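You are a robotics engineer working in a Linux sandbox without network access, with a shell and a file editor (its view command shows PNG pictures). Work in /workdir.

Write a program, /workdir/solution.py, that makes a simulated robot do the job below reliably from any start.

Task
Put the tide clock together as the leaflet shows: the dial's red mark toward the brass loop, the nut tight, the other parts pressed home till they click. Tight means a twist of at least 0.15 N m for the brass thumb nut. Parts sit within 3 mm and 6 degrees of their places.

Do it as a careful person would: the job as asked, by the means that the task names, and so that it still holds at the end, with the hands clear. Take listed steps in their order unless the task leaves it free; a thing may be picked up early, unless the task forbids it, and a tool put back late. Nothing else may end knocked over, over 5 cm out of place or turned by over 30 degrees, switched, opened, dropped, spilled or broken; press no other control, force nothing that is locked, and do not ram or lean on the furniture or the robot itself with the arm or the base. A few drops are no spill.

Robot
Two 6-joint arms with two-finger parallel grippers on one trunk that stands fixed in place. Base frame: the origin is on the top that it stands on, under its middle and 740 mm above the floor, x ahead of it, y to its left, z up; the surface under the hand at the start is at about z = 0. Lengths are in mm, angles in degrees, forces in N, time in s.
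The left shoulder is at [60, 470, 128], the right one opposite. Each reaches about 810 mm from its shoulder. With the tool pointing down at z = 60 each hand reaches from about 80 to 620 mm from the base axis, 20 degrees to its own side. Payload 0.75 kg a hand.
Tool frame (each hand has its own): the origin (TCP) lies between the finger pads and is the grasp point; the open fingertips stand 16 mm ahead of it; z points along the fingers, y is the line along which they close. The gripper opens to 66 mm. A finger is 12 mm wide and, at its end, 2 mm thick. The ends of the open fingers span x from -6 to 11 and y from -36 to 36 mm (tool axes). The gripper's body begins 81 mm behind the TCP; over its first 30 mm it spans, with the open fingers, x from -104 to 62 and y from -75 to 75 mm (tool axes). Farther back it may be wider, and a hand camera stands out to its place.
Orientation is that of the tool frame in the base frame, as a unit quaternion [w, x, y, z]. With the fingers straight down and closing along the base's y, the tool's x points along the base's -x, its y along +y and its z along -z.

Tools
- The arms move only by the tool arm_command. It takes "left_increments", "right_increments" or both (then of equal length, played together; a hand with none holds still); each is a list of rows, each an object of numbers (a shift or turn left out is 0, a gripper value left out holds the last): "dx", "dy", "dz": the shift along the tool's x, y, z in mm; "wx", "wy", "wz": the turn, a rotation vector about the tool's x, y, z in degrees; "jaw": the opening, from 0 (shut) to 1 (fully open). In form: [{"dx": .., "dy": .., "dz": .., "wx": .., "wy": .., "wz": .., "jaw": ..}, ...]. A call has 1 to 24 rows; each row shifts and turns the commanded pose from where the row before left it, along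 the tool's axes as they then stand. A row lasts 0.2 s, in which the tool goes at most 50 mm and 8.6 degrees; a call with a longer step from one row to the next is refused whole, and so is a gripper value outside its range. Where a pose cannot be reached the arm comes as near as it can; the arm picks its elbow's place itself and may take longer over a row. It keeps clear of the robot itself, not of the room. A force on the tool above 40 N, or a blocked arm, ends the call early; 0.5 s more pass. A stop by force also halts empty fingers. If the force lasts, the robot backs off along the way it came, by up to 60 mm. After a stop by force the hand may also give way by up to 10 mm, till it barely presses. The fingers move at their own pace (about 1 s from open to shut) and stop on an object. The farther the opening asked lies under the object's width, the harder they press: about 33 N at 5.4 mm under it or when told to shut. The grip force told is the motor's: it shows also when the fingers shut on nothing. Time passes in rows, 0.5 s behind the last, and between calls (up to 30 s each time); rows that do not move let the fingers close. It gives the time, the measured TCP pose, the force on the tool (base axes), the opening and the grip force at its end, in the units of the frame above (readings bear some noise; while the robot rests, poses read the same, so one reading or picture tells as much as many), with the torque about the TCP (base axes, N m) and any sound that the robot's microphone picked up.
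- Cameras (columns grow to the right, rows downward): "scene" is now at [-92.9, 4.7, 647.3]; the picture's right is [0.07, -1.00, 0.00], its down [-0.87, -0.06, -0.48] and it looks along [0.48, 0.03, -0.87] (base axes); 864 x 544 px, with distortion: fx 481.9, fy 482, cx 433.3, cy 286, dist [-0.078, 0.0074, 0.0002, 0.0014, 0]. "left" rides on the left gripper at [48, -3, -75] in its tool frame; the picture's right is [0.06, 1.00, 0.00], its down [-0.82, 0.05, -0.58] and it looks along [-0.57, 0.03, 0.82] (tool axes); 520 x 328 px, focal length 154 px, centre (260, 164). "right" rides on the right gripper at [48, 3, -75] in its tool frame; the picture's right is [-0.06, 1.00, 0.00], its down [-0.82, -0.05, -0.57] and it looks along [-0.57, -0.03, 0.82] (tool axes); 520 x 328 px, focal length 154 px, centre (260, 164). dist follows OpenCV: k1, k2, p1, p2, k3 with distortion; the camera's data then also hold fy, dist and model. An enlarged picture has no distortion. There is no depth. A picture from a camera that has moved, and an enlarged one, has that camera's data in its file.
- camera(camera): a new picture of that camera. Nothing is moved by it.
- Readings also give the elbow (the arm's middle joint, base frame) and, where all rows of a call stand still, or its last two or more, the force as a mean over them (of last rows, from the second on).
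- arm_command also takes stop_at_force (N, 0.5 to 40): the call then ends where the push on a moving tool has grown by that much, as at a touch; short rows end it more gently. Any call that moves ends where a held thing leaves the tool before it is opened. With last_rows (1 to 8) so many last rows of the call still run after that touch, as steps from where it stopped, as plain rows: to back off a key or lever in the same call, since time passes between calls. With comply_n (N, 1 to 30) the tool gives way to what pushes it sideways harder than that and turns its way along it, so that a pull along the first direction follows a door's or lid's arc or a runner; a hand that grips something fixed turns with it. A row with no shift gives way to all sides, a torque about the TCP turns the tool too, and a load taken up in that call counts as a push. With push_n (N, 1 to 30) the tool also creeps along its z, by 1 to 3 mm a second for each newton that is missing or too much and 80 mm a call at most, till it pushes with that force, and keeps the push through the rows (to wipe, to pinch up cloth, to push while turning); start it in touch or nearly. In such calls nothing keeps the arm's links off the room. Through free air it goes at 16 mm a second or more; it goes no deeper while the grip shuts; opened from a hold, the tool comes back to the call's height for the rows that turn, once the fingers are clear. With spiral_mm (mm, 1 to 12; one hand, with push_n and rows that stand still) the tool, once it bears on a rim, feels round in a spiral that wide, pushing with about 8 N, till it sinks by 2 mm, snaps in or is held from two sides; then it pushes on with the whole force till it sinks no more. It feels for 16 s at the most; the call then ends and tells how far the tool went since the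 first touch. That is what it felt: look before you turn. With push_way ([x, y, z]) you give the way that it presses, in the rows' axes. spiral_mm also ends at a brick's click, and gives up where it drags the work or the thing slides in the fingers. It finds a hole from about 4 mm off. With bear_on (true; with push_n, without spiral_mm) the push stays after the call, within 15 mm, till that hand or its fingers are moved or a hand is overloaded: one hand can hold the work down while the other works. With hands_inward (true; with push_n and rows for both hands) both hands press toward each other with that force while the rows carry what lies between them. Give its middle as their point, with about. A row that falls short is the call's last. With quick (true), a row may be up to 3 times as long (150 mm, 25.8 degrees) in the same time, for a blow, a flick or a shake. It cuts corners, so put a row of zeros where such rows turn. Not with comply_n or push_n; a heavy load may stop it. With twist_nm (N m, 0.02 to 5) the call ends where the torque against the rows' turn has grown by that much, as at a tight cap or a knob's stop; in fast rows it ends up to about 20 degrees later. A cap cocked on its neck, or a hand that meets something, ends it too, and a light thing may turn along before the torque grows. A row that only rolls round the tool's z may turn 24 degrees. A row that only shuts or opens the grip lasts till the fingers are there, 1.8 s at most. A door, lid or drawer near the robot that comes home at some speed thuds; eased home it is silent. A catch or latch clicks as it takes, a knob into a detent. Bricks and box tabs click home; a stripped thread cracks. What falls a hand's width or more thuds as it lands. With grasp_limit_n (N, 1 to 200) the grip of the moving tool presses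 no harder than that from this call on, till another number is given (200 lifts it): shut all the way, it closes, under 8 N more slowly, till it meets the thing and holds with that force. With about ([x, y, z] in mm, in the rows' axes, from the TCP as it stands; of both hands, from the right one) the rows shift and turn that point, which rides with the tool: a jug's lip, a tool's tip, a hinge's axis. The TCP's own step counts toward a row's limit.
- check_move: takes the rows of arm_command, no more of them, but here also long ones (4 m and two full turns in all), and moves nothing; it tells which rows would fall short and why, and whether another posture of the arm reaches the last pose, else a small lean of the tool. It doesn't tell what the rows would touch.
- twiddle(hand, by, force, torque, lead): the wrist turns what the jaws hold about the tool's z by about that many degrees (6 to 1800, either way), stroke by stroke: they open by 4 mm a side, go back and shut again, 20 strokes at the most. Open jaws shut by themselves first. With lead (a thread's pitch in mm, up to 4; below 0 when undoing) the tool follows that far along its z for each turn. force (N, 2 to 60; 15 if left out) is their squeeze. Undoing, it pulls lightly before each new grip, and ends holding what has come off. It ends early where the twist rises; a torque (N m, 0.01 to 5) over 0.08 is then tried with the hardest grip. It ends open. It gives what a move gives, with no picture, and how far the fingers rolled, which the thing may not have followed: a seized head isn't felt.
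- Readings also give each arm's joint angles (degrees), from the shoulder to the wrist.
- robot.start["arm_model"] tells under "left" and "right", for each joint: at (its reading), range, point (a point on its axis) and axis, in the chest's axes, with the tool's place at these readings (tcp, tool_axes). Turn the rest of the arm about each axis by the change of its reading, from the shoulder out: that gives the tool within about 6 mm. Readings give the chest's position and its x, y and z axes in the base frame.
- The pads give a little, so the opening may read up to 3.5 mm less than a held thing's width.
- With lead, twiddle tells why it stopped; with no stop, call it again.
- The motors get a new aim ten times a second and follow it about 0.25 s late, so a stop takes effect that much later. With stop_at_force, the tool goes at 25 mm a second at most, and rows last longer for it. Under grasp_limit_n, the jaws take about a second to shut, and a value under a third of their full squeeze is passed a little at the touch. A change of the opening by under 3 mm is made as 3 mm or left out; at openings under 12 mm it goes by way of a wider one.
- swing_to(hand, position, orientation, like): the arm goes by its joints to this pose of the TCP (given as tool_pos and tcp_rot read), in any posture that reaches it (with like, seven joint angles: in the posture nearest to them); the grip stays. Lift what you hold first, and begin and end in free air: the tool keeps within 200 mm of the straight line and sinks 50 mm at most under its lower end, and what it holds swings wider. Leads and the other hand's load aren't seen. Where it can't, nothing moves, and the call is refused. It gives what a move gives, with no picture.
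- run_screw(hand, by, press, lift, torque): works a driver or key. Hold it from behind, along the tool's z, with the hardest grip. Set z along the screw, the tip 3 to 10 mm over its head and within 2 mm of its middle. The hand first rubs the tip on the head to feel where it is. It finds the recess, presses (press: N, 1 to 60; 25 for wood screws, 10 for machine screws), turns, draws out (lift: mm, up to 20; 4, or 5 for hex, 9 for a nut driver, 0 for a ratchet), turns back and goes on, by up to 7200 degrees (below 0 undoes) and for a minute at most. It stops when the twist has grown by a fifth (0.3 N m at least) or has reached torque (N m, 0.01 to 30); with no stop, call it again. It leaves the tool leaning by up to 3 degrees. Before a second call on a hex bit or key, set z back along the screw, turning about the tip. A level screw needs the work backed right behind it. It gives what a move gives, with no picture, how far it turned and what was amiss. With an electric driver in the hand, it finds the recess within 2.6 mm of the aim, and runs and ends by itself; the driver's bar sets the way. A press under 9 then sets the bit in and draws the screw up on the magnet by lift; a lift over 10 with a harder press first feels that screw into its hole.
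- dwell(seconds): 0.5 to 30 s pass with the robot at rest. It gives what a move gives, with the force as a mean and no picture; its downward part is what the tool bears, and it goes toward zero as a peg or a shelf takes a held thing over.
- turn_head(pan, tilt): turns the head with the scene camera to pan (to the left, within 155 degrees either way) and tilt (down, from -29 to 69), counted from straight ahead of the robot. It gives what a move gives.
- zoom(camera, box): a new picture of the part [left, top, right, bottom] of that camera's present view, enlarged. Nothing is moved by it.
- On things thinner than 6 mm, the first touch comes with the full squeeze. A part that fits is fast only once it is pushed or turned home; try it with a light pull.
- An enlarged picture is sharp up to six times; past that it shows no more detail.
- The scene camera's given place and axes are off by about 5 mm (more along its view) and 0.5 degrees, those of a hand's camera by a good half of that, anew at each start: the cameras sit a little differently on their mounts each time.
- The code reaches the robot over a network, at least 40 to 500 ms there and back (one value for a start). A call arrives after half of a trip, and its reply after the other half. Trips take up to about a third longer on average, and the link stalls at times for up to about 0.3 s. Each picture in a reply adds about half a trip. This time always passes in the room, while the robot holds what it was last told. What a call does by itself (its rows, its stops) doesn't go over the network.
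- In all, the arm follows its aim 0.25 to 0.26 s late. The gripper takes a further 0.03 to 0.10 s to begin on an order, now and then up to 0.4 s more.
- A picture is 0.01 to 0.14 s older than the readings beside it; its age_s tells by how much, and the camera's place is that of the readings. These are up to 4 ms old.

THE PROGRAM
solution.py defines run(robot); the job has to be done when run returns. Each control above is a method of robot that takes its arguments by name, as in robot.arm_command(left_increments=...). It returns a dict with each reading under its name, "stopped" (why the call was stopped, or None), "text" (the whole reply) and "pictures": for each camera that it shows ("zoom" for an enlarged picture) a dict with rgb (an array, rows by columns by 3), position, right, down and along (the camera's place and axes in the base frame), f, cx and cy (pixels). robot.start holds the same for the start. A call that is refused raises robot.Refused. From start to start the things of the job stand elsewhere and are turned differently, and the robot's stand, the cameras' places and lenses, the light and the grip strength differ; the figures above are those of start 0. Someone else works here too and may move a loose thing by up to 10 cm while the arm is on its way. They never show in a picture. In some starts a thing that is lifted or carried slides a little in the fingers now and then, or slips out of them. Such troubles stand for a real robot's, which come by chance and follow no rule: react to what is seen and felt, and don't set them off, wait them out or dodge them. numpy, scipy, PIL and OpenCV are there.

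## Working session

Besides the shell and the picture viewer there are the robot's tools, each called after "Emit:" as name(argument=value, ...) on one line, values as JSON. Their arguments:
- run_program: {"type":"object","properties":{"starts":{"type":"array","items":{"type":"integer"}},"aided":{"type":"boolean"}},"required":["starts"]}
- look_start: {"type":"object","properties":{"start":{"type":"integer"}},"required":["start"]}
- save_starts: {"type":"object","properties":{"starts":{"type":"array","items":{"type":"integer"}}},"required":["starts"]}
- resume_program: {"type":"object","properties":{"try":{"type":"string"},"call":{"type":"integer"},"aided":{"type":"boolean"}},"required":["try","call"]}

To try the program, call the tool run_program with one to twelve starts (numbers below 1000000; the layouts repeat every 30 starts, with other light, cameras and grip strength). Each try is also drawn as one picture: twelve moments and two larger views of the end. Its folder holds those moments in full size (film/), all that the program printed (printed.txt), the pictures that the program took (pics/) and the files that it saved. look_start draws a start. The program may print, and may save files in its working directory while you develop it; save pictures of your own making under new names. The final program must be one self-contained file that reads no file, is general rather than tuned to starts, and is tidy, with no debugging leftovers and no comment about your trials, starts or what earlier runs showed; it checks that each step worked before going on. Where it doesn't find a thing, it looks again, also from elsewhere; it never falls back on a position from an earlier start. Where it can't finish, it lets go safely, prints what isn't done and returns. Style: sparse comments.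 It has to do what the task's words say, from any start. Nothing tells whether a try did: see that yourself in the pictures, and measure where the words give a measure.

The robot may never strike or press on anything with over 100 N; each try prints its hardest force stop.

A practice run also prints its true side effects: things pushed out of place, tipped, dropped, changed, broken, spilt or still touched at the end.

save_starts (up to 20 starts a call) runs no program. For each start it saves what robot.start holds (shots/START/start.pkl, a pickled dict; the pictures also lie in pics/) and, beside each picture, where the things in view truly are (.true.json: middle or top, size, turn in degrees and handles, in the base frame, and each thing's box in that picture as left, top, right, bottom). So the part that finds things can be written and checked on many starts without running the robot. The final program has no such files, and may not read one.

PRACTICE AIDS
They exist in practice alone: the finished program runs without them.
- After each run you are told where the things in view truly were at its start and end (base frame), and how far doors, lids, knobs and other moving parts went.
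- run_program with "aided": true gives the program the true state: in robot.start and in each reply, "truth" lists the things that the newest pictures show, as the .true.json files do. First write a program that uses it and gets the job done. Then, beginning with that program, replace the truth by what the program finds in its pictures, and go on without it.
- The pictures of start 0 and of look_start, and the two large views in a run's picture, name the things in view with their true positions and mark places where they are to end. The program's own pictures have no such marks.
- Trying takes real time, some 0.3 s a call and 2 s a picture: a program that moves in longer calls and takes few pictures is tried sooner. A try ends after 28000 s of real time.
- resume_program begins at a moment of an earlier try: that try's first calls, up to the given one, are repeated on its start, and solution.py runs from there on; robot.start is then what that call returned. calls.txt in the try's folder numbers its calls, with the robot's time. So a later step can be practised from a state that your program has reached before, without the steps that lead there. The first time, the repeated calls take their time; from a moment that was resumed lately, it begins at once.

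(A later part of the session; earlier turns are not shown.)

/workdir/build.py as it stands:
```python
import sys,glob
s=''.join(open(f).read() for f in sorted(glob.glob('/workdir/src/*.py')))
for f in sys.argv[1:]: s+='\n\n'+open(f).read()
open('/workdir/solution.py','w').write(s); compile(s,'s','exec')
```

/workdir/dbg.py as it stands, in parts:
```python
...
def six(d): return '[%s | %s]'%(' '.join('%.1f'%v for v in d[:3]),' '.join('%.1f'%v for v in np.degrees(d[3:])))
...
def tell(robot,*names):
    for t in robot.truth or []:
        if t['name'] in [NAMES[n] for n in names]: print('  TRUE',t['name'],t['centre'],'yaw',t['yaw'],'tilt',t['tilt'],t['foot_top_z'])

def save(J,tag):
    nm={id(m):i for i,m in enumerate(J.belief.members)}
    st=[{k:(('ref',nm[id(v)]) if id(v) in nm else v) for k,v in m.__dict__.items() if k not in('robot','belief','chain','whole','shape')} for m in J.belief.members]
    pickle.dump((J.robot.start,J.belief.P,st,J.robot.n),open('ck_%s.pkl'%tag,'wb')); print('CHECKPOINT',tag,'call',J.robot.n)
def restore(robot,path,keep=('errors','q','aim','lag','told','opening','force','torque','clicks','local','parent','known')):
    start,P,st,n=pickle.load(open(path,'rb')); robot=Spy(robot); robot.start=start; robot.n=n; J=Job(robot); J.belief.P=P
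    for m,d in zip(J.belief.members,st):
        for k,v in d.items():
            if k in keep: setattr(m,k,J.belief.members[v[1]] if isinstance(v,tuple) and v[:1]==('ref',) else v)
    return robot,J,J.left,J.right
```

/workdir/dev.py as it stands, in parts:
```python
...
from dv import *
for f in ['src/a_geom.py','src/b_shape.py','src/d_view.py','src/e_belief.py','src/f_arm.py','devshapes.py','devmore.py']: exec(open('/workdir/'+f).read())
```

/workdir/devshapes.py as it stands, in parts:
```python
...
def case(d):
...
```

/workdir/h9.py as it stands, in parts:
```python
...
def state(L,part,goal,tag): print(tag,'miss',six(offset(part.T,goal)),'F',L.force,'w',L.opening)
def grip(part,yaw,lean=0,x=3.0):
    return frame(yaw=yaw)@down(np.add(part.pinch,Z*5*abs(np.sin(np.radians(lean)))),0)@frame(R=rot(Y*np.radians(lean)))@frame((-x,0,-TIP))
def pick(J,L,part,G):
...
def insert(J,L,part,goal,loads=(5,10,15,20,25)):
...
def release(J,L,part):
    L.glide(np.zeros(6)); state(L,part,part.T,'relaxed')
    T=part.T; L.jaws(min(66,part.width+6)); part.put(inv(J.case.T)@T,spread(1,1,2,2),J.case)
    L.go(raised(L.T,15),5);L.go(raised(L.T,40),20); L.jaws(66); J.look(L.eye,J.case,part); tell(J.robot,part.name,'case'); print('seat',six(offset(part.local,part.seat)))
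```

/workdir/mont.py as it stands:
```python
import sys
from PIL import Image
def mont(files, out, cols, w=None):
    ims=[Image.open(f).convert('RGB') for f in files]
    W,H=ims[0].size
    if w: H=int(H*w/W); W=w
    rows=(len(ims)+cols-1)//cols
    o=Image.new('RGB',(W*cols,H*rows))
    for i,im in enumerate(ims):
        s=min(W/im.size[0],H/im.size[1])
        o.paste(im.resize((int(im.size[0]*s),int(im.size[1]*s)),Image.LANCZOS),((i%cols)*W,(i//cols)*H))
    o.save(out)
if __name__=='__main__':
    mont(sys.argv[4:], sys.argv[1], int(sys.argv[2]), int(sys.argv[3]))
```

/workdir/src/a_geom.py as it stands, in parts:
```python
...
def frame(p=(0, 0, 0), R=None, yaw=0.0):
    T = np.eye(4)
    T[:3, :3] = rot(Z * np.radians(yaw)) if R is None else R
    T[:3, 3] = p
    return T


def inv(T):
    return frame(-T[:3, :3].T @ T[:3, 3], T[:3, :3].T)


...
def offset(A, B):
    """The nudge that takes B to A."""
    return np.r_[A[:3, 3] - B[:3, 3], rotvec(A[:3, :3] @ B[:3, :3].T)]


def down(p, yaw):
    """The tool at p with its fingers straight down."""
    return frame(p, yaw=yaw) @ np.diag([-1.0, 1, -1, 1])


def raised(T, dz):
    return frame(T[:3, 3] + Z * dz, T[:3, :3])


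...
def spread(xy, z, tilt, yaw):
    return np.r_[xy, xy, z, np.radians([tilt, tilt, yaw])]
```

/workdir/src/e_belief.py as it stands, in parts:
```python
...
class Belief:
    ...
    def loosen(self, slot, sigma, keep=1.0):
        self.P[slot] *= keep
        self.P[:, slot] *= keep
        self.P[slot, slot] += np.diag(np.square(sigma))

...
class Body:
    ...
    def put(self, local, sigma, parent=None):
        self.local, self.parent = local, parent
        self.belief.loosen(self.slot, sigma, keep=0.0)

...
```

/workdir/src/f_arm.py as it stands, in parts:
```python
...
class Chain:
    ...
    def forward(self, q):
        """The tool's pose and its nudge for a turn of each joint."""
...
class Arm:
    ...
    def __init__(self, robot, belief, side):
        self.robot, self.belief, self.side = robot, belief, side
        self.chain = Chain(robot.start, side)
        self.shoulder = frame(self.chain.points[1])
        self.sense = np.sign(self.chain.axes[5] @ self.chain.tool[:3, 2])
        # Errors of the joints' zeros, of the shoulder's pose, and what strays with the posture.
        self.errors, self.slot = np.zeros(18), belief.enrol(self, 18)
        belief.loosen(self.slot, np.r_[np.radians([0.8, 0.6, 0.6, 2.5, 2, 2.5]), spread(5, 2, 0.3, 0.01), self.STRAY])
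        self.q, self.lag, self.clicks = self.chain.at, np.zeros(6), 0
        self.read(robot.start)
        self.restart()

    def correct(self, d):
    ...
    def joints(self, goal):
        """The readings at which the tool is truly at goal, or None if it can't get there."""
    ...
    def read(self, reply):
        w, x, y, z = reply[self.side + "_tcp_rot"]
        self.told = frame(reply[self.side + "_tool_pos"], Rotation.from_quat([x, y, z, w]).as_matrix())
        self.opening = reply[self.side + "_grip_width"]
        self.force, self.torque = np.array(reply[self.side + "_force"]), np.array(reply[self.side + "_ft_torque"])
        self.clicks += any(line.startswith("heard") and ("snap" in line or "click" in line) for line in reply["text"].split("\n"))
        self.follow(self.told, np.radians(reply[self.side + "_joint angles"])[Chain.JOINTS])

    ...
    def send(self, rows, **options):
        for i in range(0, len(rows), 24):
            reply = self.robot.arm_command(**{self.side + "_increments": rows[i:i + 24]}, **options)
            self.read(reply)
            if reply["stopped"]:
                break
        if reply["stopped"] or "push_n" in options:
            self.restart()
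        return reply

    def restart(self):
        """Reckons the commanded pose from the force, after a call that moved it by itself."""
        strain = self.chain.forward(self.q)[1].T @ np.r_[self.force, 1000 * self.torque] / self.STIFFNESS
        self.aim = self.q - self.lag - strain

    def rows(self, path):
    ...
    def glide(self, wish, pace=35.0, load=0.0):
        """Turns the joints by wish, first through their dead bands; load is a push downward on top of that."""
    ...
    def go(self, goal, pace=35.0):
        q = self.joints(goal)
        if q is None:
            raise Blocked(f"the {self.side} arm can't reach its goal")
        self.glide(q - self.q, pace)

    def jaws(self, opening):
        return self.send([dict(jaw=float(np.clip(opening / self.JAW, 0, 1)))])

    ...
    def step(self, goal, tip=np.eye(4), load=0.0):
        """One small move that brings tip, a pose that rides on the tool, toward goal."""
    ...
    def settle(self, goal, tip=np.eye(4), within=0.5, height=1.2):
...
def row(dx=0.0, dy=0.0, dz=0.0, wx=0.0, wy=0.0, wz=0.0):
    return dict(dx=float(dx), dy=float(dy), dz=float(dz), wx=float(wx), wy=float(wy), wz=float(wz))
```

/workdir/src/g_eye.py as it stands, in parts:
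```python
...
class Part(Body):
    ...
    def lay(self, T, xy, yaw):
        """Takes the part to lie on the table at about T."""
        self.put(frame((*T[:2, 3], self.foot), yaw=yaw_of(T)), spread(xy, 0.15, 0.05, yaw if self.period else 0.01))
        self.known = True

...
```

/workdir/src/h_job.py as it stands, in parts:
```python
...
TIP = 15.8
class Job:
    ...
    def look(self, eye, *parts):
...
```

View /workdir/v/m.png

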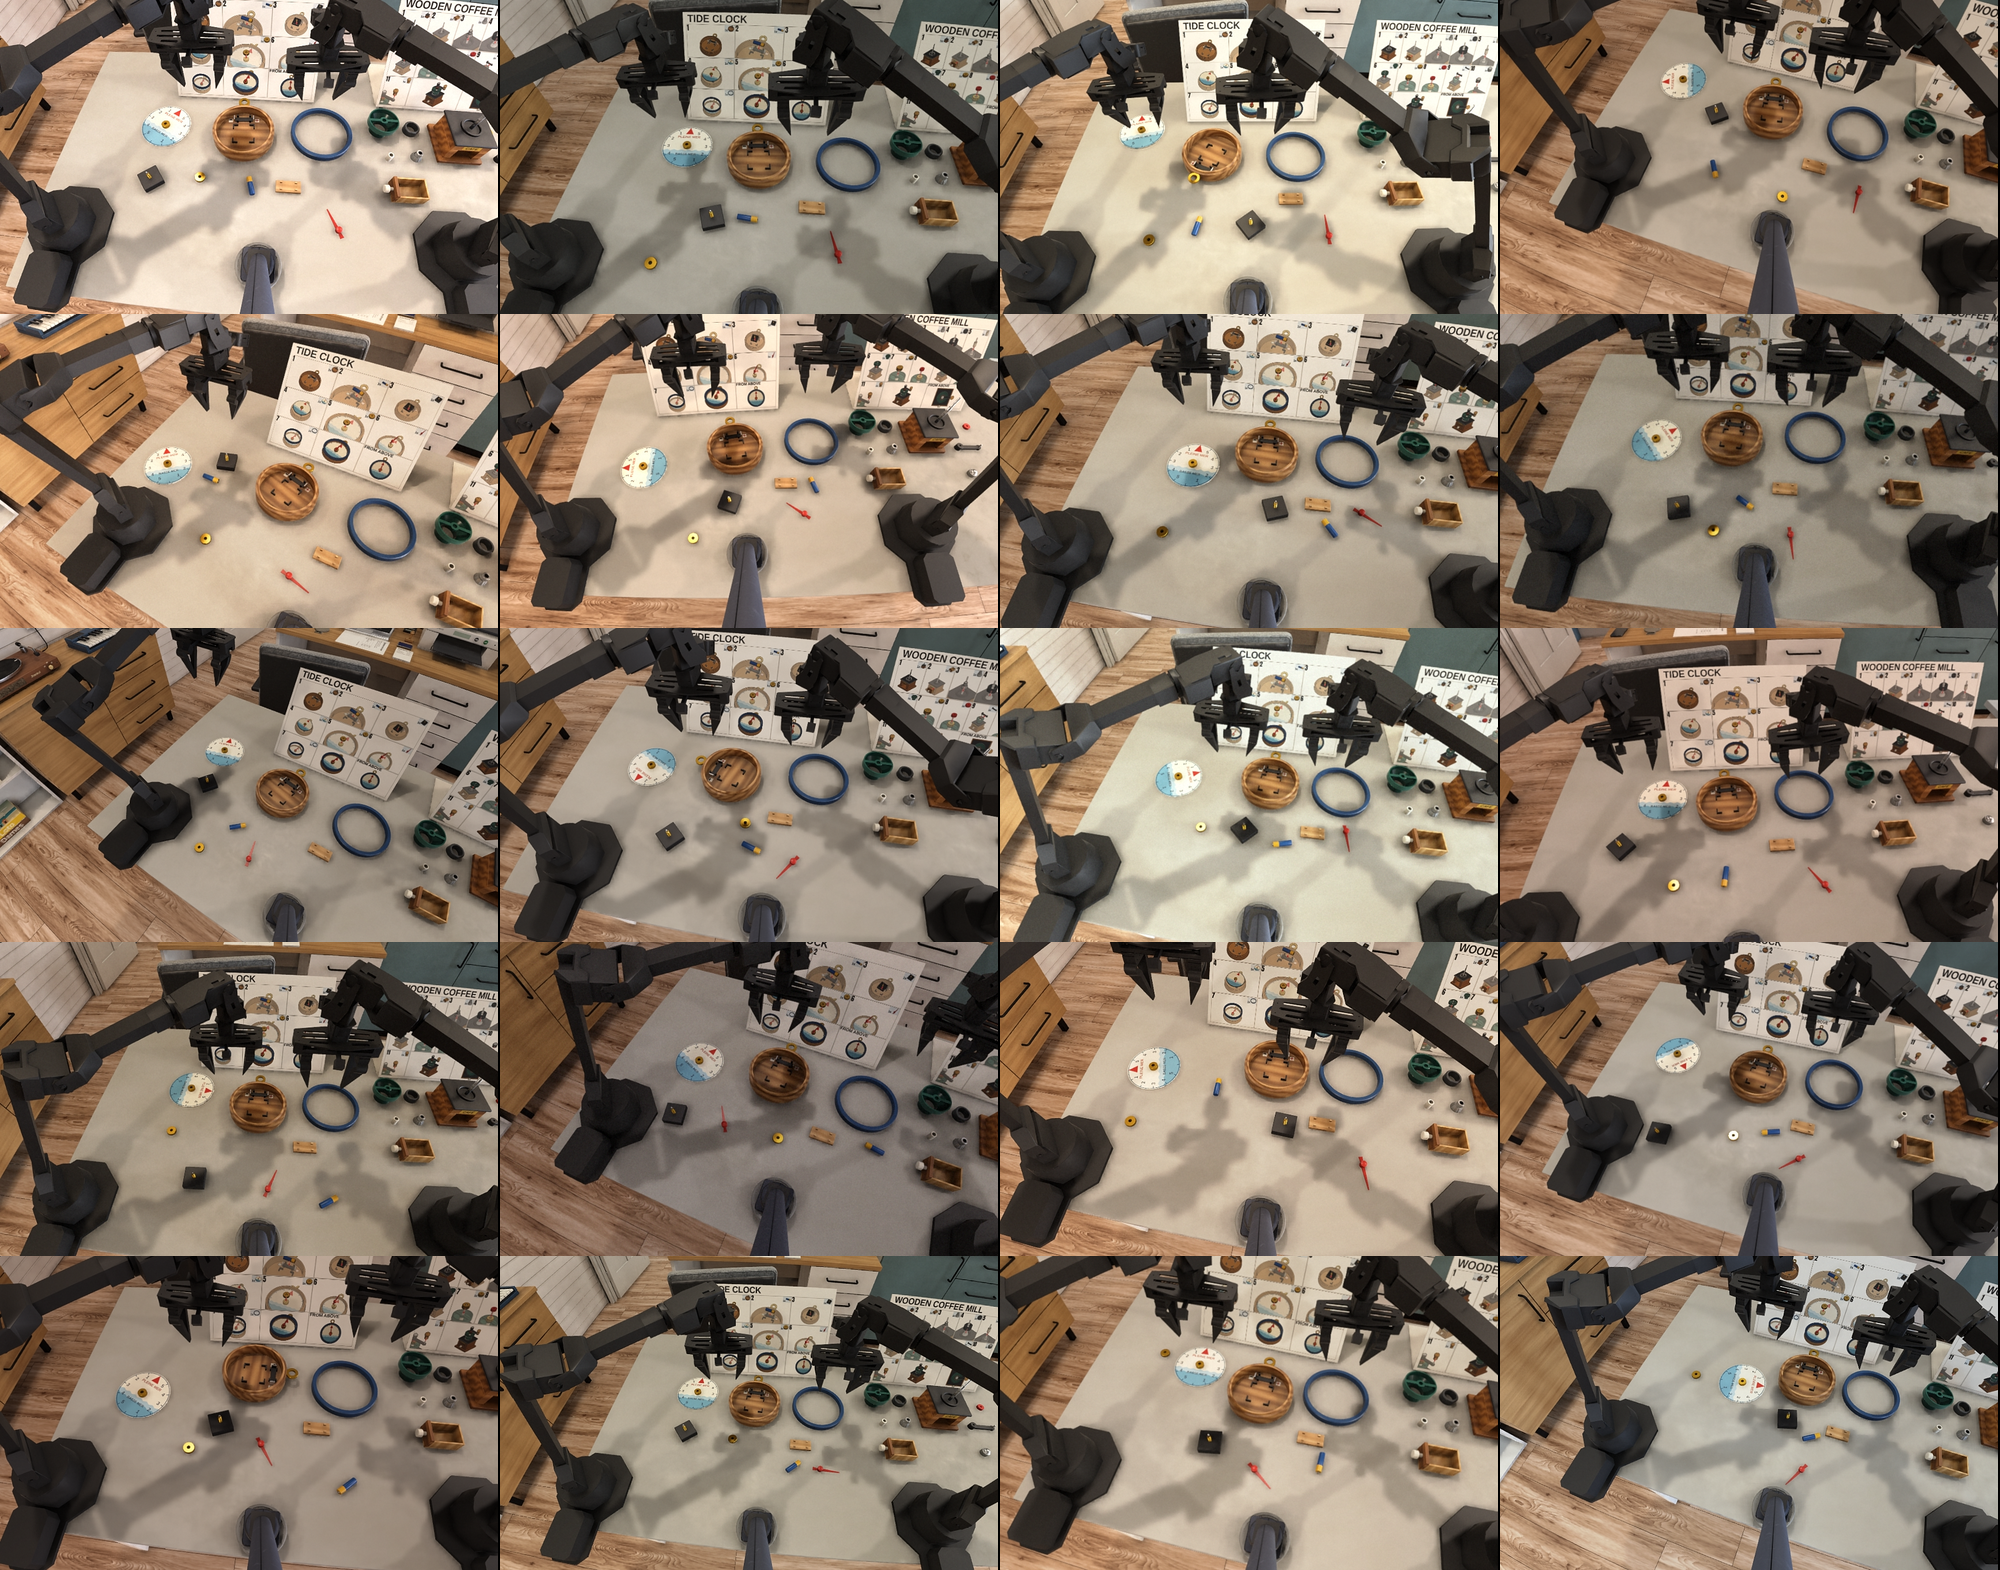

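```bash
cd /workdir; python3 - <<'E'
s=open('src/f_arm.py').read()
s=s.replace('''        if reply["stopped"] or "push_n" in options:
            self.restart()
        return reply

    def restart(self):
        """Reckons the commanded pose from the force, after a call that moved it by itself."""
        strain = self.chain.forward(self.q)[1].T @ np.r_[self.force, 1000 * self.torque] / self.STIFFNESS
        self.aim = self.q - self.lag - strain
''','''        if reply["stopped"]:
            self.aim = self.q
        return reply
''')
s=s.replace("        self.restart()\n","        self.aim = self.q\n")
open('src/f_arm.py','w').write(s)
E
cat > e10.py <<'E'
def run(robot):
    robot,J,L,R=restore(robot,'/workdir/runs/020_start0/ck_n7.pkl'); robot.n=306
    m=J.movement; part=J.nut
    L.send([row()]); L.aim=L.q-L.lag-L.chain.forward(L.q)[1].T@np.r_[L.force,1000*L.torque]/L.STIFFNESS
    L.glide(np.zeros(6)); L.jaws(40); part.put(frame((*m.local[:2,3],41.1)),spread(.2,.3,.1,.01),J.case)
    L.go(raised(L.T,45),15); L.jaws(66); J.belief.loosen(J.case.slot,spread(1,0,0,1)); J.look(L.eye,J.case,J.dial); J.look(L.eye,part); print(part.local[:3,3]); tell(robot,'nut')
    L.go(raised(L.T,20)); L.go(down((260,360,280),0))
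    part=J.hand
    R.go(down((*J.rim.T[:2,3],120),0)); J.look(R.eye,J.rim); R.go(down((*J.rim.T[:2,3],120),120)); J.look(R.eye,J.rim)
    pick(J,R,part,grip(part,90)); tell(robot,'hand')
    spot=frame((170,20,0),yaw=-90)
    R.go(raised(spot,80)@inv(part.local)); R.go(raised(spot,6)@inv(part.local),15)
    for h in (3,0,-2): R.step(raised(spot,h),part.local); state(R,part,spot,'set')
    T=part.T; R.jaws(30); part.lay(T,1,2); R.go(raised(R.T,85)); R.jaws(66); R.go(down((200,-300,280),0))
    pick(J,L,part,grip(part,0)); tell(robot,'hand')
    goal=lambda:frame(m.T[:3,3]+Z*38,J.case.T[:3,:3])
    for h in (35,14):
        L.go(raised(goal(),h)@inv(part.local),20); J.look(L.eye,J.case,J.dial); J.look(L.eye,J.nut); J.look(L.eye,part)
    save(J,'hand')
    insert(J,L,part,goal); release(J,L,part); save(J,'hand_done')
    L.go(raised(L.T,20)); L.go(down((260,360,280),0))
    part=J.rim; c=J.case.T[:3,3]; print(c)
    for yaw in (0,100,-80):
        R.go(down(c+(-45,-75,100),yaw)); J.look(R.eye,J.case,J.dial)
    print(np.degrees(R.errors[:6]))
    part.lay(frame(part.T[:3,3]),1,1)
    pick(J,R,part,grip(part,150)); tell(robot,'rim')
    goal=lambda:frame(J.case.T[:3,3]+Z*35.5)
    for h in (40,14):
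        R.go(raised(goal(),h)@inv(part.local),20); J.look(R.eye,J.case,J.dial); J.look(R.eye,part); print(six(offset(part.local,inv(grip(part,150)))))
    save(J,'rim')
    insert(J,R,part,goal); release(J,R,part); save(J,'rim_done')
E
python3 build.py dbg.py h9.py e10.py
```

```text
(no output)
```

Emit:
resume_program(try="021_start0", call=306, aided=true)

```text
start 0: the program ran to its end; ended at 610 s after 149 calls; force stops 0; side effects: none; picture: runs/022_start0/film.png
truly, at the start (base frame, mm): tide clock case middle [371.0, 64.0, 21.0], turned -87.0 degrees; tide dial middle [378.0, 294.0, 6.0], turned -119.0 degrees; clock cell middle [201.0, 32.0, 7.0], turned 15.0 degrees; clock movement middle [200.0, 293.0, 23.0], turned 37.0 degrees; brass thumb nut middle [216.0, 166.0, 4.0], turned -1.0 degrees; red clock hand middle [118.0, -179.0, 6.0], turned -65.0 degrees; blue clock rim middle [376.0, -156.0, 9.0], turned -80.0 degrees; cell cradle middle [205.0, -65.0, 7.0], turned -90.0 degrees; green hopper middle [405.0, -325.0, 25.0], turned -90.0 degrees; white sleeve middle [310.0, -340.0, 11.0], turned -90.0 degrees; leaflet middle [589.0, 70.0, 133.0], turned -90.0 degrees; grounds tray middle [210.0, -359.0, 19.0], turned -180.0 degrees; cone burr middle [320.0, -420.0, 13.0], turned -90.0 degrees; ring burr middle [410.0, -420.0, 10.0], turned -90.0 degrees
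truly, at the end (base frame, mm): tide clock case middle [372.0, 66.0, 21.0], turned -100.0 degrees; tide dial middle [357.0, 69.0, 35.0], turned -99.0 degrees; clock movement middle [357.0, 69.0, 35.0], turned -10.0 degrees; brass thumb nut middle [357.0, 69.0, 45.0], turned -35.0 degrees; red clock hand middle [376.0, 66.0, 57.0], turned -100.0 degrees; blue clock rim middle [357.0, 69.0, 46.0], turned -77.0 degrees; cell cradle middle [205.0, -65.0, 7.0], turned -90.0 degrees; leaflet middle [589.0, 70.0, 133.0], turned -90.0 degrees; green hopper middle [405.0, -325.0, 25.0], turned -90.0 degrees; white sleeve middle [310.0, -340.0, 11.0], turned -90.0 degrees; grounds tray middle [210.0, -359.0, 19.0], turned -180.0 degrees; cone burr middle [320.0, -420.0, 13.0], turned -90.0 degrees
 [-1.7 1.1 -0.1 | -0.5 -0.7 0.0] BAD
in hand [-1.2 0.0 0.5 | -0.4 -0.1 0.3]
  TRUE blue clock rim [373.0, -156.0, 27.0] yaw -78.0 tilt 3 [10.0, 43.0]
  look 33 right case sup 0.64 n 74 chi 1 [-0.1 -0.1 -0.0 | -0.1 -0.0 0.0] 
  look 34 right dial sup 0.92 n 98 chi 1 [-0.1 -0.0 0.1 | -0.0 -0.1 0.0] 
  look 35 right rim sup 0.73 n 88 chi 25 [-3.1 0.7 -3.6 | -2.5 2.3 0.0] 
[-4.1 1.0 3.8 | -3.7 -0.9 0.3]
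  look 36 right case sup 0.41 n 66 chi 2 [0.3 0.3 0.3 | 0.0 -0.1 -0.0] BAD
  look 37 right dial sup 0.91 n 102 chi 3 [0.4 0.2 0.3 | 0.0 -0.1 -0.0] 
  look 38 right rim sup 0.69 n 88 chi 2 [-0.1 0.0 -0.2 | -0.1 0.0 -0.0] 
[-4.2 1.0 3.9 | -3.7 -0.8 0.3]
CHECKPOINT rim call 430
True 4
hover miss [-0.1 0.6 9.0 | -0.6 0.4 -0.0] F [ 0.5  0.7 -0.3] w 10.2
down miss [-0.2 -0.4 8.5 | -0.7 0.5 -0.0] F [-1.4 -2.  -0.1] w 10.2
down miss [0.1 0.5 8.2 | -0.6 0.4 -0.0] F [-0.5 -1.4  0.6] w 10.2
down miss [0.0 0.2 5.8 | -0.7 0.5 0.0] F [-1.  -1.9  0. ] w 10.2
down miss [-0.0 0.0 4.6 | -0.8 0.6 -0.1] F [-2.3 -1.2  1.9] w 10.2
down miss [0.2 -0.0 3.3 | -0.7 0.5 -0.1] F [-0.6 -1.7  1.3] w 10.2
down miss [0.1 -0.2 1.6 | -0.8 0.6 -0.1] F [-2.2 -5.7  3. ] w 10.2
down miss [0.2 -0.1 1.4 | -0.9 0.6 -0.1] F [-2.9 -5.9  5. ] w 10.2
down miss [0.2 -0.1 1.4 | -0.9 0.6 -0.1] F [-3.9 -6.7  4.6] w 10.2
  look 39 right rim sup 0.56 n 90 chi 7 [0.2 0.2 -0.3 | 0.1 -0.2 -0.0] 
  TRUE tide clock case [372.0, 66.0, 21.0] yaw -100.0 tilt 0 [0.0, 41.0]
  TRUE blue clock rim [358.0, 69.0, 46.0] yaw -78.0 tilt 0 [37.0, 55.0]
load 5 miss [0.5 -0.2 0.1 | -1.0 0.6 -0.1] F [-3.3 -5.3  9.5] w 10.2
load 10 miss [0.6 -0.2 -0.7 | -1.2 0.7 -0.1] F [-4.  -5.6 13.9] w 10.2
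load 15 miss [0.6 -0.2 -0.9 | -1.3 0.7 -0.2] F [-1.2 -1.9 20. ] w 10.2
load 20 miss [0.6 -0.1 -1.1 | -1.3 0.7 -0.2] F [-2.6 -3.8 23.1] w 10.2
load 25 miss [0.6 -0.3 -1.4 | -1.6 0.6 -0.2] F [-4.5 -4.2 25.5] w 10.2
  look 40 right rim sup 0.41 n 80 chi 2 [-0.1 -0.0 0.1 | -0.0 -0.0 0.0] BAD
  TRUE tide clock case [372.0, 66.0, 21.0] yaw -100.0 tilt 0 [0.0, 42.0]
  TRUE blue clock rim [358.0, 69.0, 47.0] yaw -78.0 tilt 2 [35.0, 59.0]
relaxed miss [0.0 0.0 0.0 | 0.0 0.0 0.0] F [-0.5 -1.5  2. ] w 10.2
  look 41 right case sup 0.33 n 81 chi 5 [0.3 0.6 0.5 | 0.2 -0.1 0.0] BAD
  look 42 right rim sup 0.94 n 141 chi 6 [-0.3 0.5 2.3 | 1.8 -0.7 0.0] 
  TRUE tide clock case [372.0, 66.0, 21.0] yaw -100.0 tilt 0 [0.0, 41.0]
  TRUE blue clock rim [357.0, 69.0, 46.0] yaw -77.0 tilt 0 [37.0, 55.0]
seat [0.2 0.2 1.0 | 0.2 0.2 99.6]
CHECKPOINT rim_done call 455
```

```bash
cd /workdir; cut -c1-200 runs/022_start0/printed.txt
```

```text
  look 1 left case sup 0.98 n 155 chi 12 [0.1 -0.7 0.0 | 0.0 -0.0 -6.7] 
  look 2 left dial sup 0.86 n 155 chi 3 [-0.0 0.0 0.0 | -0.0 0.0 1.5] 
  look 3 left nut sup 0.69 n 97 chi 5 [-0.0 0.0 -0.6 | -0.0 -0.0 -0.0] 
[ 0.14  0.29 40.7 ]
  TRUE brass thumb nut [357.0, 69.0, 45.0] yaw -35.0 tilt 0 [41.0, 49.0]
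  look 4 right rim sup 0.98 n 158 chi 4 [-5.6 -3.8 0.9 | 0.5 3.0 -1.5] 
  look 5 right rim sup 0.99 n 165 chi 0 [0.2 0.4 0.0 | 0.1 -0.1 0.0] 
  look 6 right hand sup 0.99 n 97 chi 1 [0.3 -0.2 0.6 | 0.1 0.0 -3.0] 
  look 7 right hand sup 0.96 n 96 chi 0 [-0.2 0.0 -0.1 | 0.0 -0.0 0.0] 
at grip True [0.3 0.1 0.1 | 0.3 0.1 -0.1] [ 0.1  0.5 -0.9]
grip 14.1 32.7 [0.4 0.3 0.3 | 0.3 -0.0 0.1]
  look 8 right hand sup 0.96 n 81 chi 0 [0.6 0.1 -0.2 | 0.1 -0.2 0.2] 
in hand [-0.0 -0.1 0.5 | 0.3 -0.1 -0.2]
  TRUE red clock hand [118.0, -180.0, 33.0] yaw -65.0 tilt 0 [27.0, 40.0]
set miss [1.1 -0.4 0.7 | -0.5 0.5 -0.2] F [-0.7 -2.9  0.2] w 14.1
set miss [1.6 0.7 0.3 | -0.2 0.2 0.1] F [ 0.5 -1.2  0.9] w 14.1
set miss [1.1 0.3 -0.0 | -0.4 0.2 0.1] F [ 0.8 -1.   3.2] w 14.1
  look 9 left hand sup 0.90 n 98 chi 2 [-0.2 1.2 0.1 | 0.0 0.0 1.7] 
  look 10 left hand sup 0.91 n 89 chi 0 [-0.1 0.0 -0.1 | 0.0 -0.0 -0.0] 
at grip True [0.2 0.6 -0.0 | 0.3 0.2 -0.0] [-1.4  1.1  0.1]
grip 14.1 32.9 [0.6 -0.5 0.1 | -0.2 0.1 -0.0]
  look 11 left hand sup 0.90 n 41 chi 0 [0.1 -0.4 -0.3 | -0.5 -0.0 0.1] 
in hand [0.1 0.1 0.4 | -0.2 -0.4 -0.1]
  TRUE red clock hand [189.0, 25.0, 27.0] yaw -88.0 tilt 1 [21.0, 34.0]
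  look 12 left case sup 0.96 n 128 chi 1 [0.3 -0.3 -0.1 | -0.0 -0.0 0.0] 
  look 13 left dial sup 0.96 n 124 chi 0 [-0.0 0.1 0.0 | 0.0 0.0 0.0] 
  look 14 left nut sup 0.78 n 85 chi 10 [-0.2 0.2 0.4 | -0.1 -0.1 -0.0] 
  look 15 left hand sup 0.76 n 42 chi 0 [-0.0 -0.0 -0.1 | -0.1 -0.0 0.0] 
  look 16 left case sup 0.93 n 112 chi 2 [0.2 0.1 0.2 | 0.0 0.0 -0.0] 
  look 17 left dial sup 0.94 n 107 chi 2 [0.0 0.0 0.1 | 0.0 -0.0 -0.0] 
  look 18 left nut sup 0.71 n 65 chi 3 [0.0 -0.1 0.3 | 0.0 0.0 0.0] 
  look 19 left hand sup 0.70 n 40 chi 0 [-0.0 -0.0 -0.0 | 0.0 -0.0 0.0] 
CHECKPOINT hand call 376
True 4
hover miss [0.6 -0.1 10.2 | 0.1 -0.3 0.1] F [ 1.3 -1.4 -0.6] w 14.1
down miss [-1.0 -0.7 7.7 | 0.1 0.3 0.2] F [-2.7  2.1  0.3] w 14.1
down miss [-0.4 0.4 4.3 | 0.6 0.4 0.2] F [-2.4  2.4 -0.6] w 14.1
down miss [-0.3 0.6 2.5 | 0.8 0.3 -0.0] F [-2.6  4.8  0.6] w 14.1
down miss [-0.2 0.1 2.5 | 0.8 0.4 0.1] F [-3.3  3.3  3.7] w 14.1
down miss [0.1 -0.1 2.3 | 0.8 0.4 0.1] F [-4.8  7.2  5.3] w 14.1
down miss [0.1 -0.1 2.3 | 0.8 0.4 0.1] F [-3.   5.4  5.2] w 14.1
  look 20 left hand sup 0.69 n 39 chi 0 [-0.0 -0.0 0.0 | 0.1 -0.0 -0.0] 
  TRUE tide clock case [372.0, 66.0, 21.0] yaw -100.0 tilt 0 [0.0, 41.0]
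  TRUE red clock hand [376.0, 65.0, 58.0] yaw -100.0 tilt 1 [51.0, 65.0]
load 5 miss [0.1 -0.1 2.2 | 0.8 0.4 0.1] F [-1.6  3.3  7.7] w 14.1
load 10 miss [0.0 -0.1 2.1 | 0.7 0.5 0.1] F [-2.1  3.3 12.6] w 14.1
  >> 390 arm_command heard: snap
load 15 miss [-0.2 0.2 1.1 | 1.0 0.7 0.2] F [-2.4  5.  17.7] w 14.1
  look 21 left hand sup 0.69 n 39 chi 0 [-0.0 -0.0 -0.0 | 0.1 -0.1 -0.0] 
  TRUE tide clock case [372.0, 66.0, 21.0] yaw -100.0 tilt 0 [0.0, 41.0]
  TRUE red clock hand [376.0, 65.0, 57.0] yaw -100.0 tilt 1 [50.0, 63.0]
relaxed miss [0.0 0.0 0.0 | 0.0 0.0 0.0] F [-0.4  0.6  2.8] w 14.1
  look 22 left case sup 0.97 n 172 chi 0 [-0.0 0.1 -0.1 | 0.0 0.0 0.0] 
  look 23 left hand sup 0.69 n 98 chi 1 [0.0 -0.0 0.1 | 1.1 -0.8 -0.2] 
  TRUE tide clock case [372.0, 66.0, 21.0] yaw -100.0 tilt 0 [0.0, 41.0]
  TRUE red clock hand [376.0, 66.0, 57.0] yaw -100.0 tilt 0 [51.0, 63.0]
seat [0.0 0.1 1.4 | -0.2 2.2 0.1]
CHECKPOINT hand_done call 397
[357.49  68.37  -0.12]
  look 24 right case sup 0.87 n 157 chi 2 [2.5 -2.0 0.1 | -0.1 0.1 -2.0] 
  look 25 right dial sup 0.83 n 123 chi 1 [0.1 0.1 0.0 | -0.1 0.1 -0.0] 
  look 26 right case sup 0.90 n 125 chi 1 [-0.3 0.2 0.1 | 0.1 0.1 -0.0] 
  look 27 right dial sup 0.82 n 93 chi 1 [0.0 0.1 -0.0 | -0.1 0.0 -0.0] 
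  look 28 right case sup 0.94 n 125 chi 1 [-0.6 -0.2 0.0 | -0.0 0.1 0.0] 
  look 29 right dial sup 0.93 n 116 chi 1 [-0.1 -0.0 0.0 | 0.0 -0.0 0.0] 
[ 0.66  0.15 -0.   -2.31 -1.9  -3.35]
  look 30 right rim sup 0.97 n 132 chi 1 [0.2 0.4 0.5 | 0.0 -0.1 0.0] 
  look 31 right rim sup 0.84 n 103 chi 2 [0.2 -0.3 -0.1 | -0.1 0.0 -0.0] 
at grip True [0.2 -0.8 -0.1 | -0.1 0.2 0.2] [-0.2 -1.4 -1.9]
grip 10.5 33.4 [2.2 0.7 -0.1 | 0.3 -0.3 0.3]
  look 32 right rim sup 0.45 n 84 chi 5 [-1.7 1.1 -0.1 | -0.5 -0.7 0.0] BAD
in hand [-1.2 0.0 0.5 | -0.4 -0.1 0.3]
  TRUE blue clock rim [373.0, -156.0, 27.0] yaw -78.0 tilt 3 [10.0, 43.0]
  look 33 right case sup 0.64 n 74 chi 1 [-0.1 -0.1 -0.0 | -0.1 -0.0 0.0] 
  look 34 right dial sup 0.92 n 98 chi 1 [-0.1 -0.0 0.1 | -0.0 -0.1 0.0] 
  look 35 right rim sup 0.73 n 88 chi 25 [-3.1 0.7 -3.6 | -2.5 2.3 0.0] 
[-4.1 1.0 3.8 | -3.7 -0.9 0.3]
  look 36 right case sup 0.41 n 66 chi 2 [0.3 0.3 0.3 | 0.0 -0.1 -0.0] BAD
  look 37 right dial sup 0.91 n 102 chi 3 [0.4 0.2 0.3 | 0.0 -0.1 -0.0] 
  look 38 right rim sup 0.69 n 88 chi 2 [-0.1 0.0 -0.2 | -0.1 0.0 -0.0] 
[-4.2 1.0 3.9 | -3.7 -0.8 0.3]
CHECKPOINT rim call 430
True 4
hover miss [-0.1 0.6 9.0 | -0.6 0.4 -0.0] F [ 0.5  0.7 -0.3] w 10.2
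down miss [-0.2 -0.4 8.5 | -0.7 0.5 -0.0] F [-1.4 -2.  -0.1] w 10.2
down miss [0.1 0.5 8.2 | -0.6 0.4 -0.0] F [-0.5 -1.4  0.6] w 10.2
down miss [0.0 0.2 5.8 | -0.7 0.5 0.0] F [-1.  -1.9  0. ] w 10.2
down miss [-0.0 0.0 4.6 | -0.8 0.6 -0.1] F [-2.3 -1.2  1.9] w 10.2
down miss [0.2 -0.0 3.3 | -0.7 0.5 -0.1] F [-0.6 -1.7  1.3] w 10.2
down miss [0.1 -0.2 1.6 | -0.8 0.6 -0.1] F [-2.2 -5.7  3. ] w 10.2
down miss [0.2 -0.1 1.4 | -0.9 0.6 -0.1] F [-2.9 -5.9  5. ] w 10.2
down miss [0.2 -0.1 1.4 | -0.9 0.6 -0.1] F [-3.9 -6.7  4.6] w 10.2
  look 39 right rim sup 0.56 n 90 chi 7 [0.2 0.2 -0.3 | 0.1 -0.2 -0.0] 
  TRUE tide clock case [372.0, 66.0, 21.0] yaw -100.0 tilt 0 [0.0, 41.0]
  TRUE blue clock rim [358.0, 69.0, 46.0] yaw -78.0 tilt 0 [37.0, 55.0]
load 5 miss [0.5 -0.2 0.1 | -1.0 0.6 -0.1] F [-3.3 -5.3  9.5] w 10.2
load 10 miss [0.6 -0.2 -0.7 | -1.2 0.7 -0.1] F [-4.  -5.6 13.9] w 10.2
load 15 miss [0.6 -0.2 -0.9 | -1.3 0.7 -0.2] F [-1.2 -1.9 20. ] w 10.2
load 20 miss [0.6 -0.1 -1.1 | -1.3 0.7 -0.2] F [-2.6 -3.8 23.1] w 10.2
load 25 miss [0.6 -0.3 -1.4 | -1.6 0.6 -0.2] F [-4.5 -4.2 25.5] w 10.2
  look 40 right rim sup 0.41 n 80 chi 2 [-0.1 -0.0 0.1 | -0.0 -0.0 0.0] BAD
  TRUE tide clock case [372.0, 66.0, 21.0] yaw -100.0 tilt 0 [0.0, 42.0]
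  TRUE blue clock rim [358.0, 69.0, 47.0] yaw -78.0 tilt 2 [35.0, 59.0]
relaxed miss [0.0 0.0 0.0 | 0.0 0.0 0.0] F [-0.5 -1.5  2. ] w 10.2
  look 41 right case sup 0.33 n 81 chi 5 [0.3 0.6 0.5 | 0.2 -0.1 0.0] BAD
  look 42 right rim sup 0.94 n 141 chi 6 [-0.3 0.5 2.3 | 1.8 -0.7 0.0] 
  TRUE tide clock case [372.0, 66.0, 21.0] yaw -100.0 tilt 0 [0.0, 41.0]
  TRUE blue clock rim [357.0, 69.0, 46.0] yaw -77.0 tilt 0 [37.0, 55.0]
seat [0.2 0.2 1.0 | 0.2 0.2 99.6]
CHECKPOINT rim_done call 455
```

```bash
cd /workdir; python3 mont.py v/m.png 4 480 runs/022_start0/L0{03,08,11,19,21,23,31,32,35,39,40,42}.jpg
```

```text
(no output)
```

View /workdir/v/m.png

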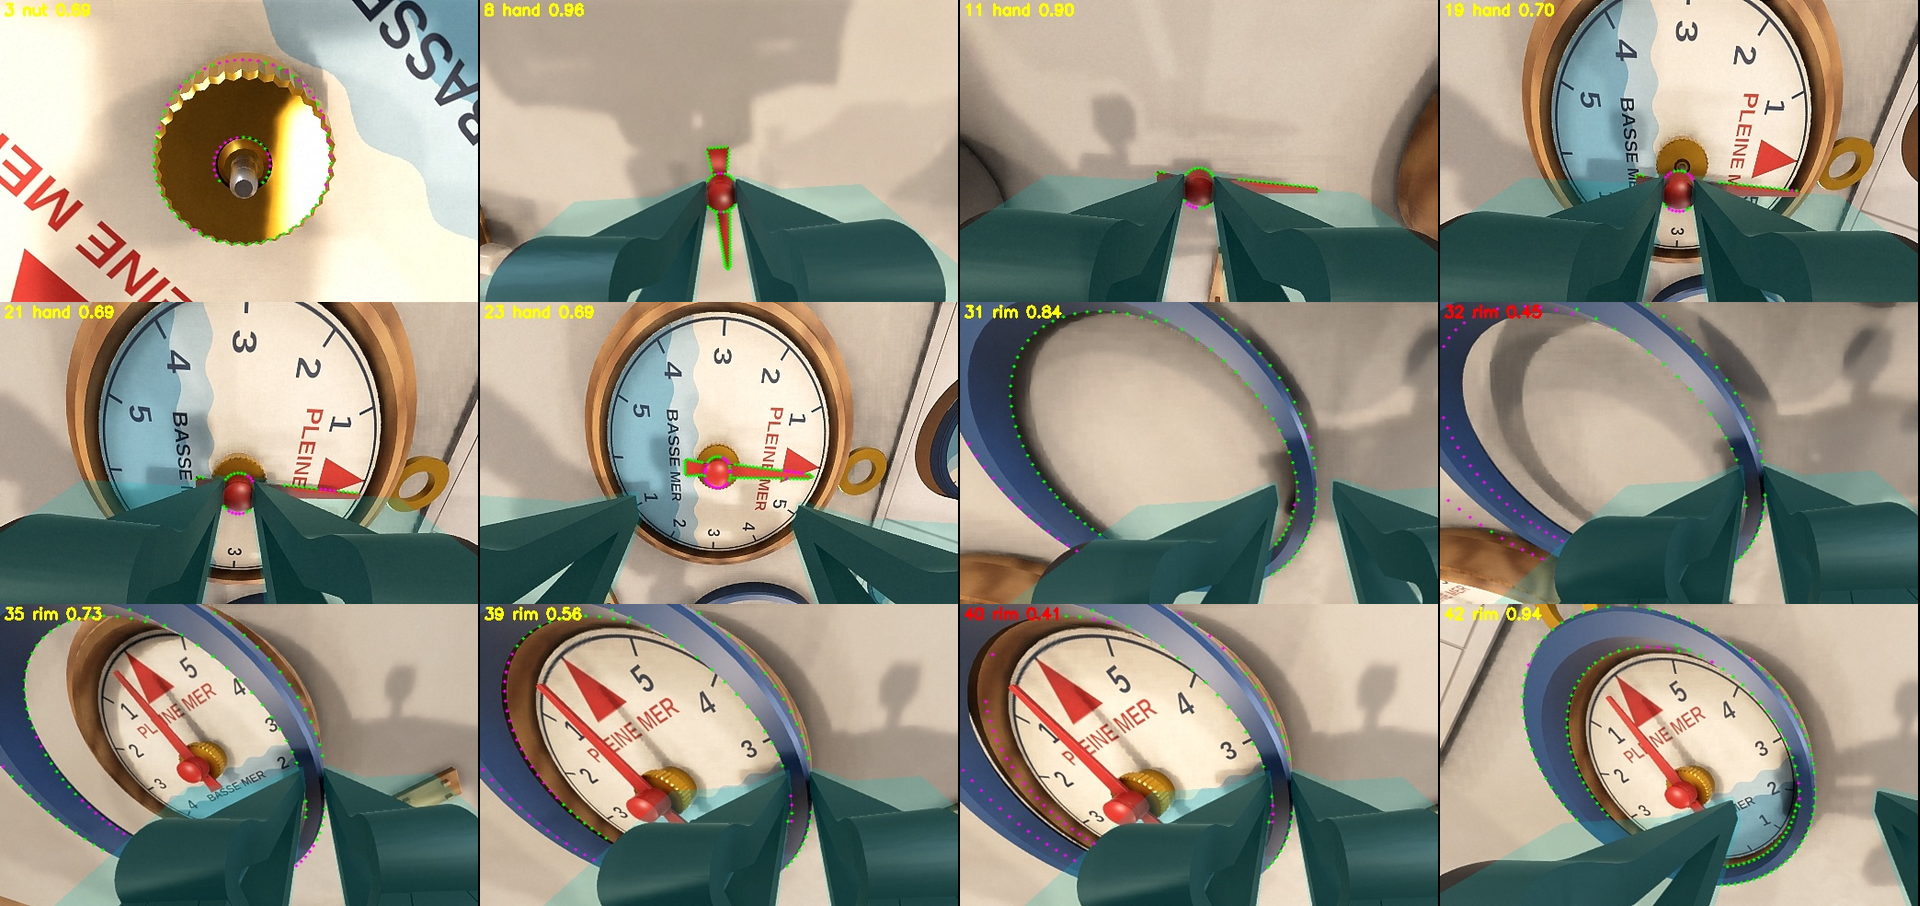

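```bash
cd /workdir
cat > e10.py <<'E'
def run(robot):
    robot,J,L,R=restore(robot,'/workdir/runs/022_start0/ck_rim_done.pkl')
    R.go(raised(R.T,20)); R.go(down((200,-300,280),0)); c=J.case.T[:3,3]
    L.go(down(c+(-40,60,130),-30)); J.look(L.eye,J.rim); print(six(offset(J.rim.local,J.rim.seat)))
    for opening,angs in ((64,(125,)),(0,(125,215,35,-55))):
      L.jaws(opening)
      for ang in angs:
        u=np.array([np.cos(np.radians(ang)),np.sin(np.radians(ang)),0]); r=np.sqrt(80**2-(opening/2+1)**2)
        g=down(J.rim.T[:3,3]+u*r+Z*(18+TIP),(ang+180+90+60)%180-90-60)@frame(-X*3)
        if L.joints(raised(g,20)) is None: print('unreachable',ang); continue
        L.go(raised(g,20)); L.go(raised(g,6),10); L.settle(raised(g,2))
        for h in (0,-2): L.step(raised(g,h)); print(six(offset(L.T,g)),L.force)
        for f in (5,10,15,20,25,30):
            L.step(raised(L.T,-.5),load=f); print(ang,f,six(offset(L.T,g)),L.force); robot.camera(camera='left'); tell(robot,'rim')
        L.glide(np.zeros(6)); L.go(raised(L.T,22),10); robot.camera(camera='left'); tell(robot,'rim','case')
        if L.clicks>J.__dict__.setdefault('c0',1): pass
E
python3 build.py dbg.py h9.py e10.py
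```

```text
(no output)
```

Emit:
resume_program(try="022_start0", call=455, aided=true)

```text
start 0: the program ran to its end; ended at 730 s after 104 calls; force stops 0; side effects: none; picture: runs/023_start0/film.png
truly, at the start (base frame, mm): tide clock case middle [371.0, 64.0, 21.0], turned -87.0 degrees; tide dial middle [378.0, 294.0, 6.0], turned -119.0 degrees; clock cell middle [201.0, 32.0, 7.0], turned 15.0 degrees; clock movement middle [200.0, 293.0, 23.0], turned 37.0 degrees; brass thumb nut middle [216.0, 166.0, 4.0], turned -1.0 degrees; red clock hand middle [118.0, -179.0, 6.0], turned -65.0 degrees; blue clock rim middle [376.0, -156.0, 9.0], turned -80.0 degrees; cell cradle middle [205.0, -65.0, 7.0], turned -90.0 degrees; green hopper middle [405.0, -325.0, 25.0], turned -90.0 degrees; white sleeve middle [310.0, -340.0, 11.0], turned -90.0 degrees; leaflet middle [589.0, 70.0, 133.0], turned -90.0 degrees; grounds tray middle [210.0, -359.0, 19.0], turned -180.0 degrees; cone burr middle [320.0, -420.0, 13.0], turned -90.0 degrees; ring burr middle [410.0, -420.0, 10.0], turned -90.0 degrees
truly, at the end (base frame, mm): tide clock case middle [372.0, 66.0, 21.0], turned -100.0 degrees; tide dial middle [357.0, 69.0, 35.0], turned -99.0 degrees; brass thumb nut middle [358.0, 69.0, 45.0], turned -35.0 degrees; red clock hand middle [376.0, 66.0, 57.0], turned -100.0 degrees; blue clock rim middle [357.0, 69.0, 46.0], turned -76.0 degrees; leaflet middle [589.0, 70.0, 133.0], turned -90.0 degrees; grounds tray middle [210.0, -359.0, 19.0], turned -180.0 degrees; cell cradle middle [205.0, -65.0, 7.0], turned -90.0 degrees; white sleeve middle [310.0, -340.0, 11.0], turned -90.0 degrees; cone burr middle [320.0,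 -420.0, 13.0], turned -90.0 degrees; green hopper middle [405.0, -325.0, 25.0], turned -90.0 degrees; ring burr middle [410.0, -420.0, 10.0], turned -90.0 degrees; table mill box middle [370.0, -540.0, 95.0], turned -90.0 degrees
2] [-0.4  1.7 21.2]
  TRUE blue clock rim [358.0, 69.0, 47.0] yaw -77.0 tilt 1 [35.0, 59.0]
125 25 [0.2 0.3 -0.8 | -0.6 -0.2 -0.2] [ 0.3 -1.  28.4]
  TRUE blue clock rim [358.0, 69.0, 47.0] yaw -77.0 tilt 1 [35.0, 58.0]
125 30 [0.2 0.3 -0.9 | -0.7 -0.0 -0.2] [ 1.1  0.1 30.8]
  TRUE blue clock rim [358.0, 69.0, 47.0] yaw -77.0 tilt 1 [35.0, 58.0]
  TRUE tide clock case [372.0, 66.0, 21.0] yaw -100.0 tilt 0 [0.0, 41.0]
  TRUE blue clock rim [357.0, 69.0, 46.0] yaw -77.0 tilt 0 [37.0, 55.0]
[0.0 0.6 0.0 | 0.2 0.1 -0.1] [-1.3  2.3  2.2]
[0.4 -1.1 -0.2 | -0.0 -0.1 -0.1] [-0.1 -0.1  2.8]
215 5 [0.3 -0.9 -0.7 | -0.1 0.0 -0.1] [-0.9  1.8  4.7]
  TRUE blue clock rim [358.0, 69.0, 48.0] yaw -77.0 tilt 2 [35.0, 61.0]
215 10 [0.4 -0.6 -1.0 | 0.0 0.1 -0.1] [-0.5  0.8 11.8]
  TRUE blue clock rim [358.0, 69.0, 47.0] yaw -77.0 tilt 1 [35.0, 58.0]
215 15 [0.3 -0.6 -1.0 | -0.1 0.0 -0.1] [ 0.1 -1.4 17.5]
  TRUE blue clock rim [358.0, 69.0, 47.0] yaw -77.0 tilt 1 [35.0, 58.0]
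215 20 [0.3 -0.6 -1.1 | 0.0 0.1 -0.1] [ 0.1  0.4 23.5]
  TRUE blue clock rim [358.0, 69.0, 47.0] yaw -77.0 tilt 1 [35.0, 58.0]
215 25 [0.3 -0.6 -1.1 | 0.0 0.1 0.0] [-1.7  2.1 28.2]
  TRUE blue clock rim [358.0, 69.0, 47.0] yaw -77.0 tilt 1 [35.0, 58.0]
215 30 [0.3 -0.6 -1.1 | 0.0 0.1 -0.1] [-1.9  4.3 31.6]
  TRUE blue clock rim [358.0, 69.0, 47.0] yaw -77.0 tilt 1 [35.0, 58.0]
  TRUE tide clock case [372.0, 66.0, 21.0] yaw -100.0 tilt 0 [0.0, 41.0]
  TRUE blue clock rim [357.0, 69.0, 46.0] yaw -77.0 tilt 0 [37.0, 55.0]
[-0.2 0.1 1.2 | 0.1 0.5 -0.2] [-0.3  0.4  0.4]
[0.0 0.2 0.2 | 0.2 0.6 -0.2] [-1.3  1.2  1.6]
35 5 [0.2 0.5 -0.4 | 0.5 0.6 -0.3] [-2.3  2.6  5.1]
  TRUE blue clock rim [357.0, 69.0, 48.0] yaw -77.0 tilt 2 [35.0, 61.0]
35 10 [0.2 0.5 -0.6 | 0.5 0.6 -0.4] [-1.2  1.6 11.1]
  TRUE blue clock rim [357.0, 69.0, 48.0] yaw -77.0 tilt 2 [35.0, 60.0]
35 15 [0.3 0.2 -0.8 | 0.5 0.8 -0.3] [-1.1  1.4 17.1]
  TRUE blue clock rim [357.0, 69.0, 47.0] yaw -77.0 tilt 1 [35.0, 58.0]
35 20 [0.4 0.1 -0.8 | 1.0 1.3 -0.3] [-3.6  3.5 21.5]
  TRUE blue clock rim [357.0, 69.0, 47.0] yaw -77.0 tilt 1 [35.0, 58.0]
35 25 [0.5 0.1 -0.9 | 1.1 1.3 -0.4] [-3.3  4.4 26.6]
  TRUE blue clock rim [357.0, 69.0, 47.0] yaw -77.0 tilt 1 [35.0, 58.0]
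35 30 [0.5 -0.0 -0.9 | 1.2 1.4 -0.6] [-3.7  3.7 32. ]
  TRUE blue clock rim [357.0, 69.0, 47.0] yaw -77.0 tilt 1 [35.0, 58.0]
  TRUE tide clock case [372.0, 66.0, 21.0] yaw -100.0 tilt 0 [0.0, 41.0]
  TRUE blue clock rim [357.0, 69.0, 46.0] yaw -76.0 tilt 0 [37.0, 55.0]
unreachable -55
```

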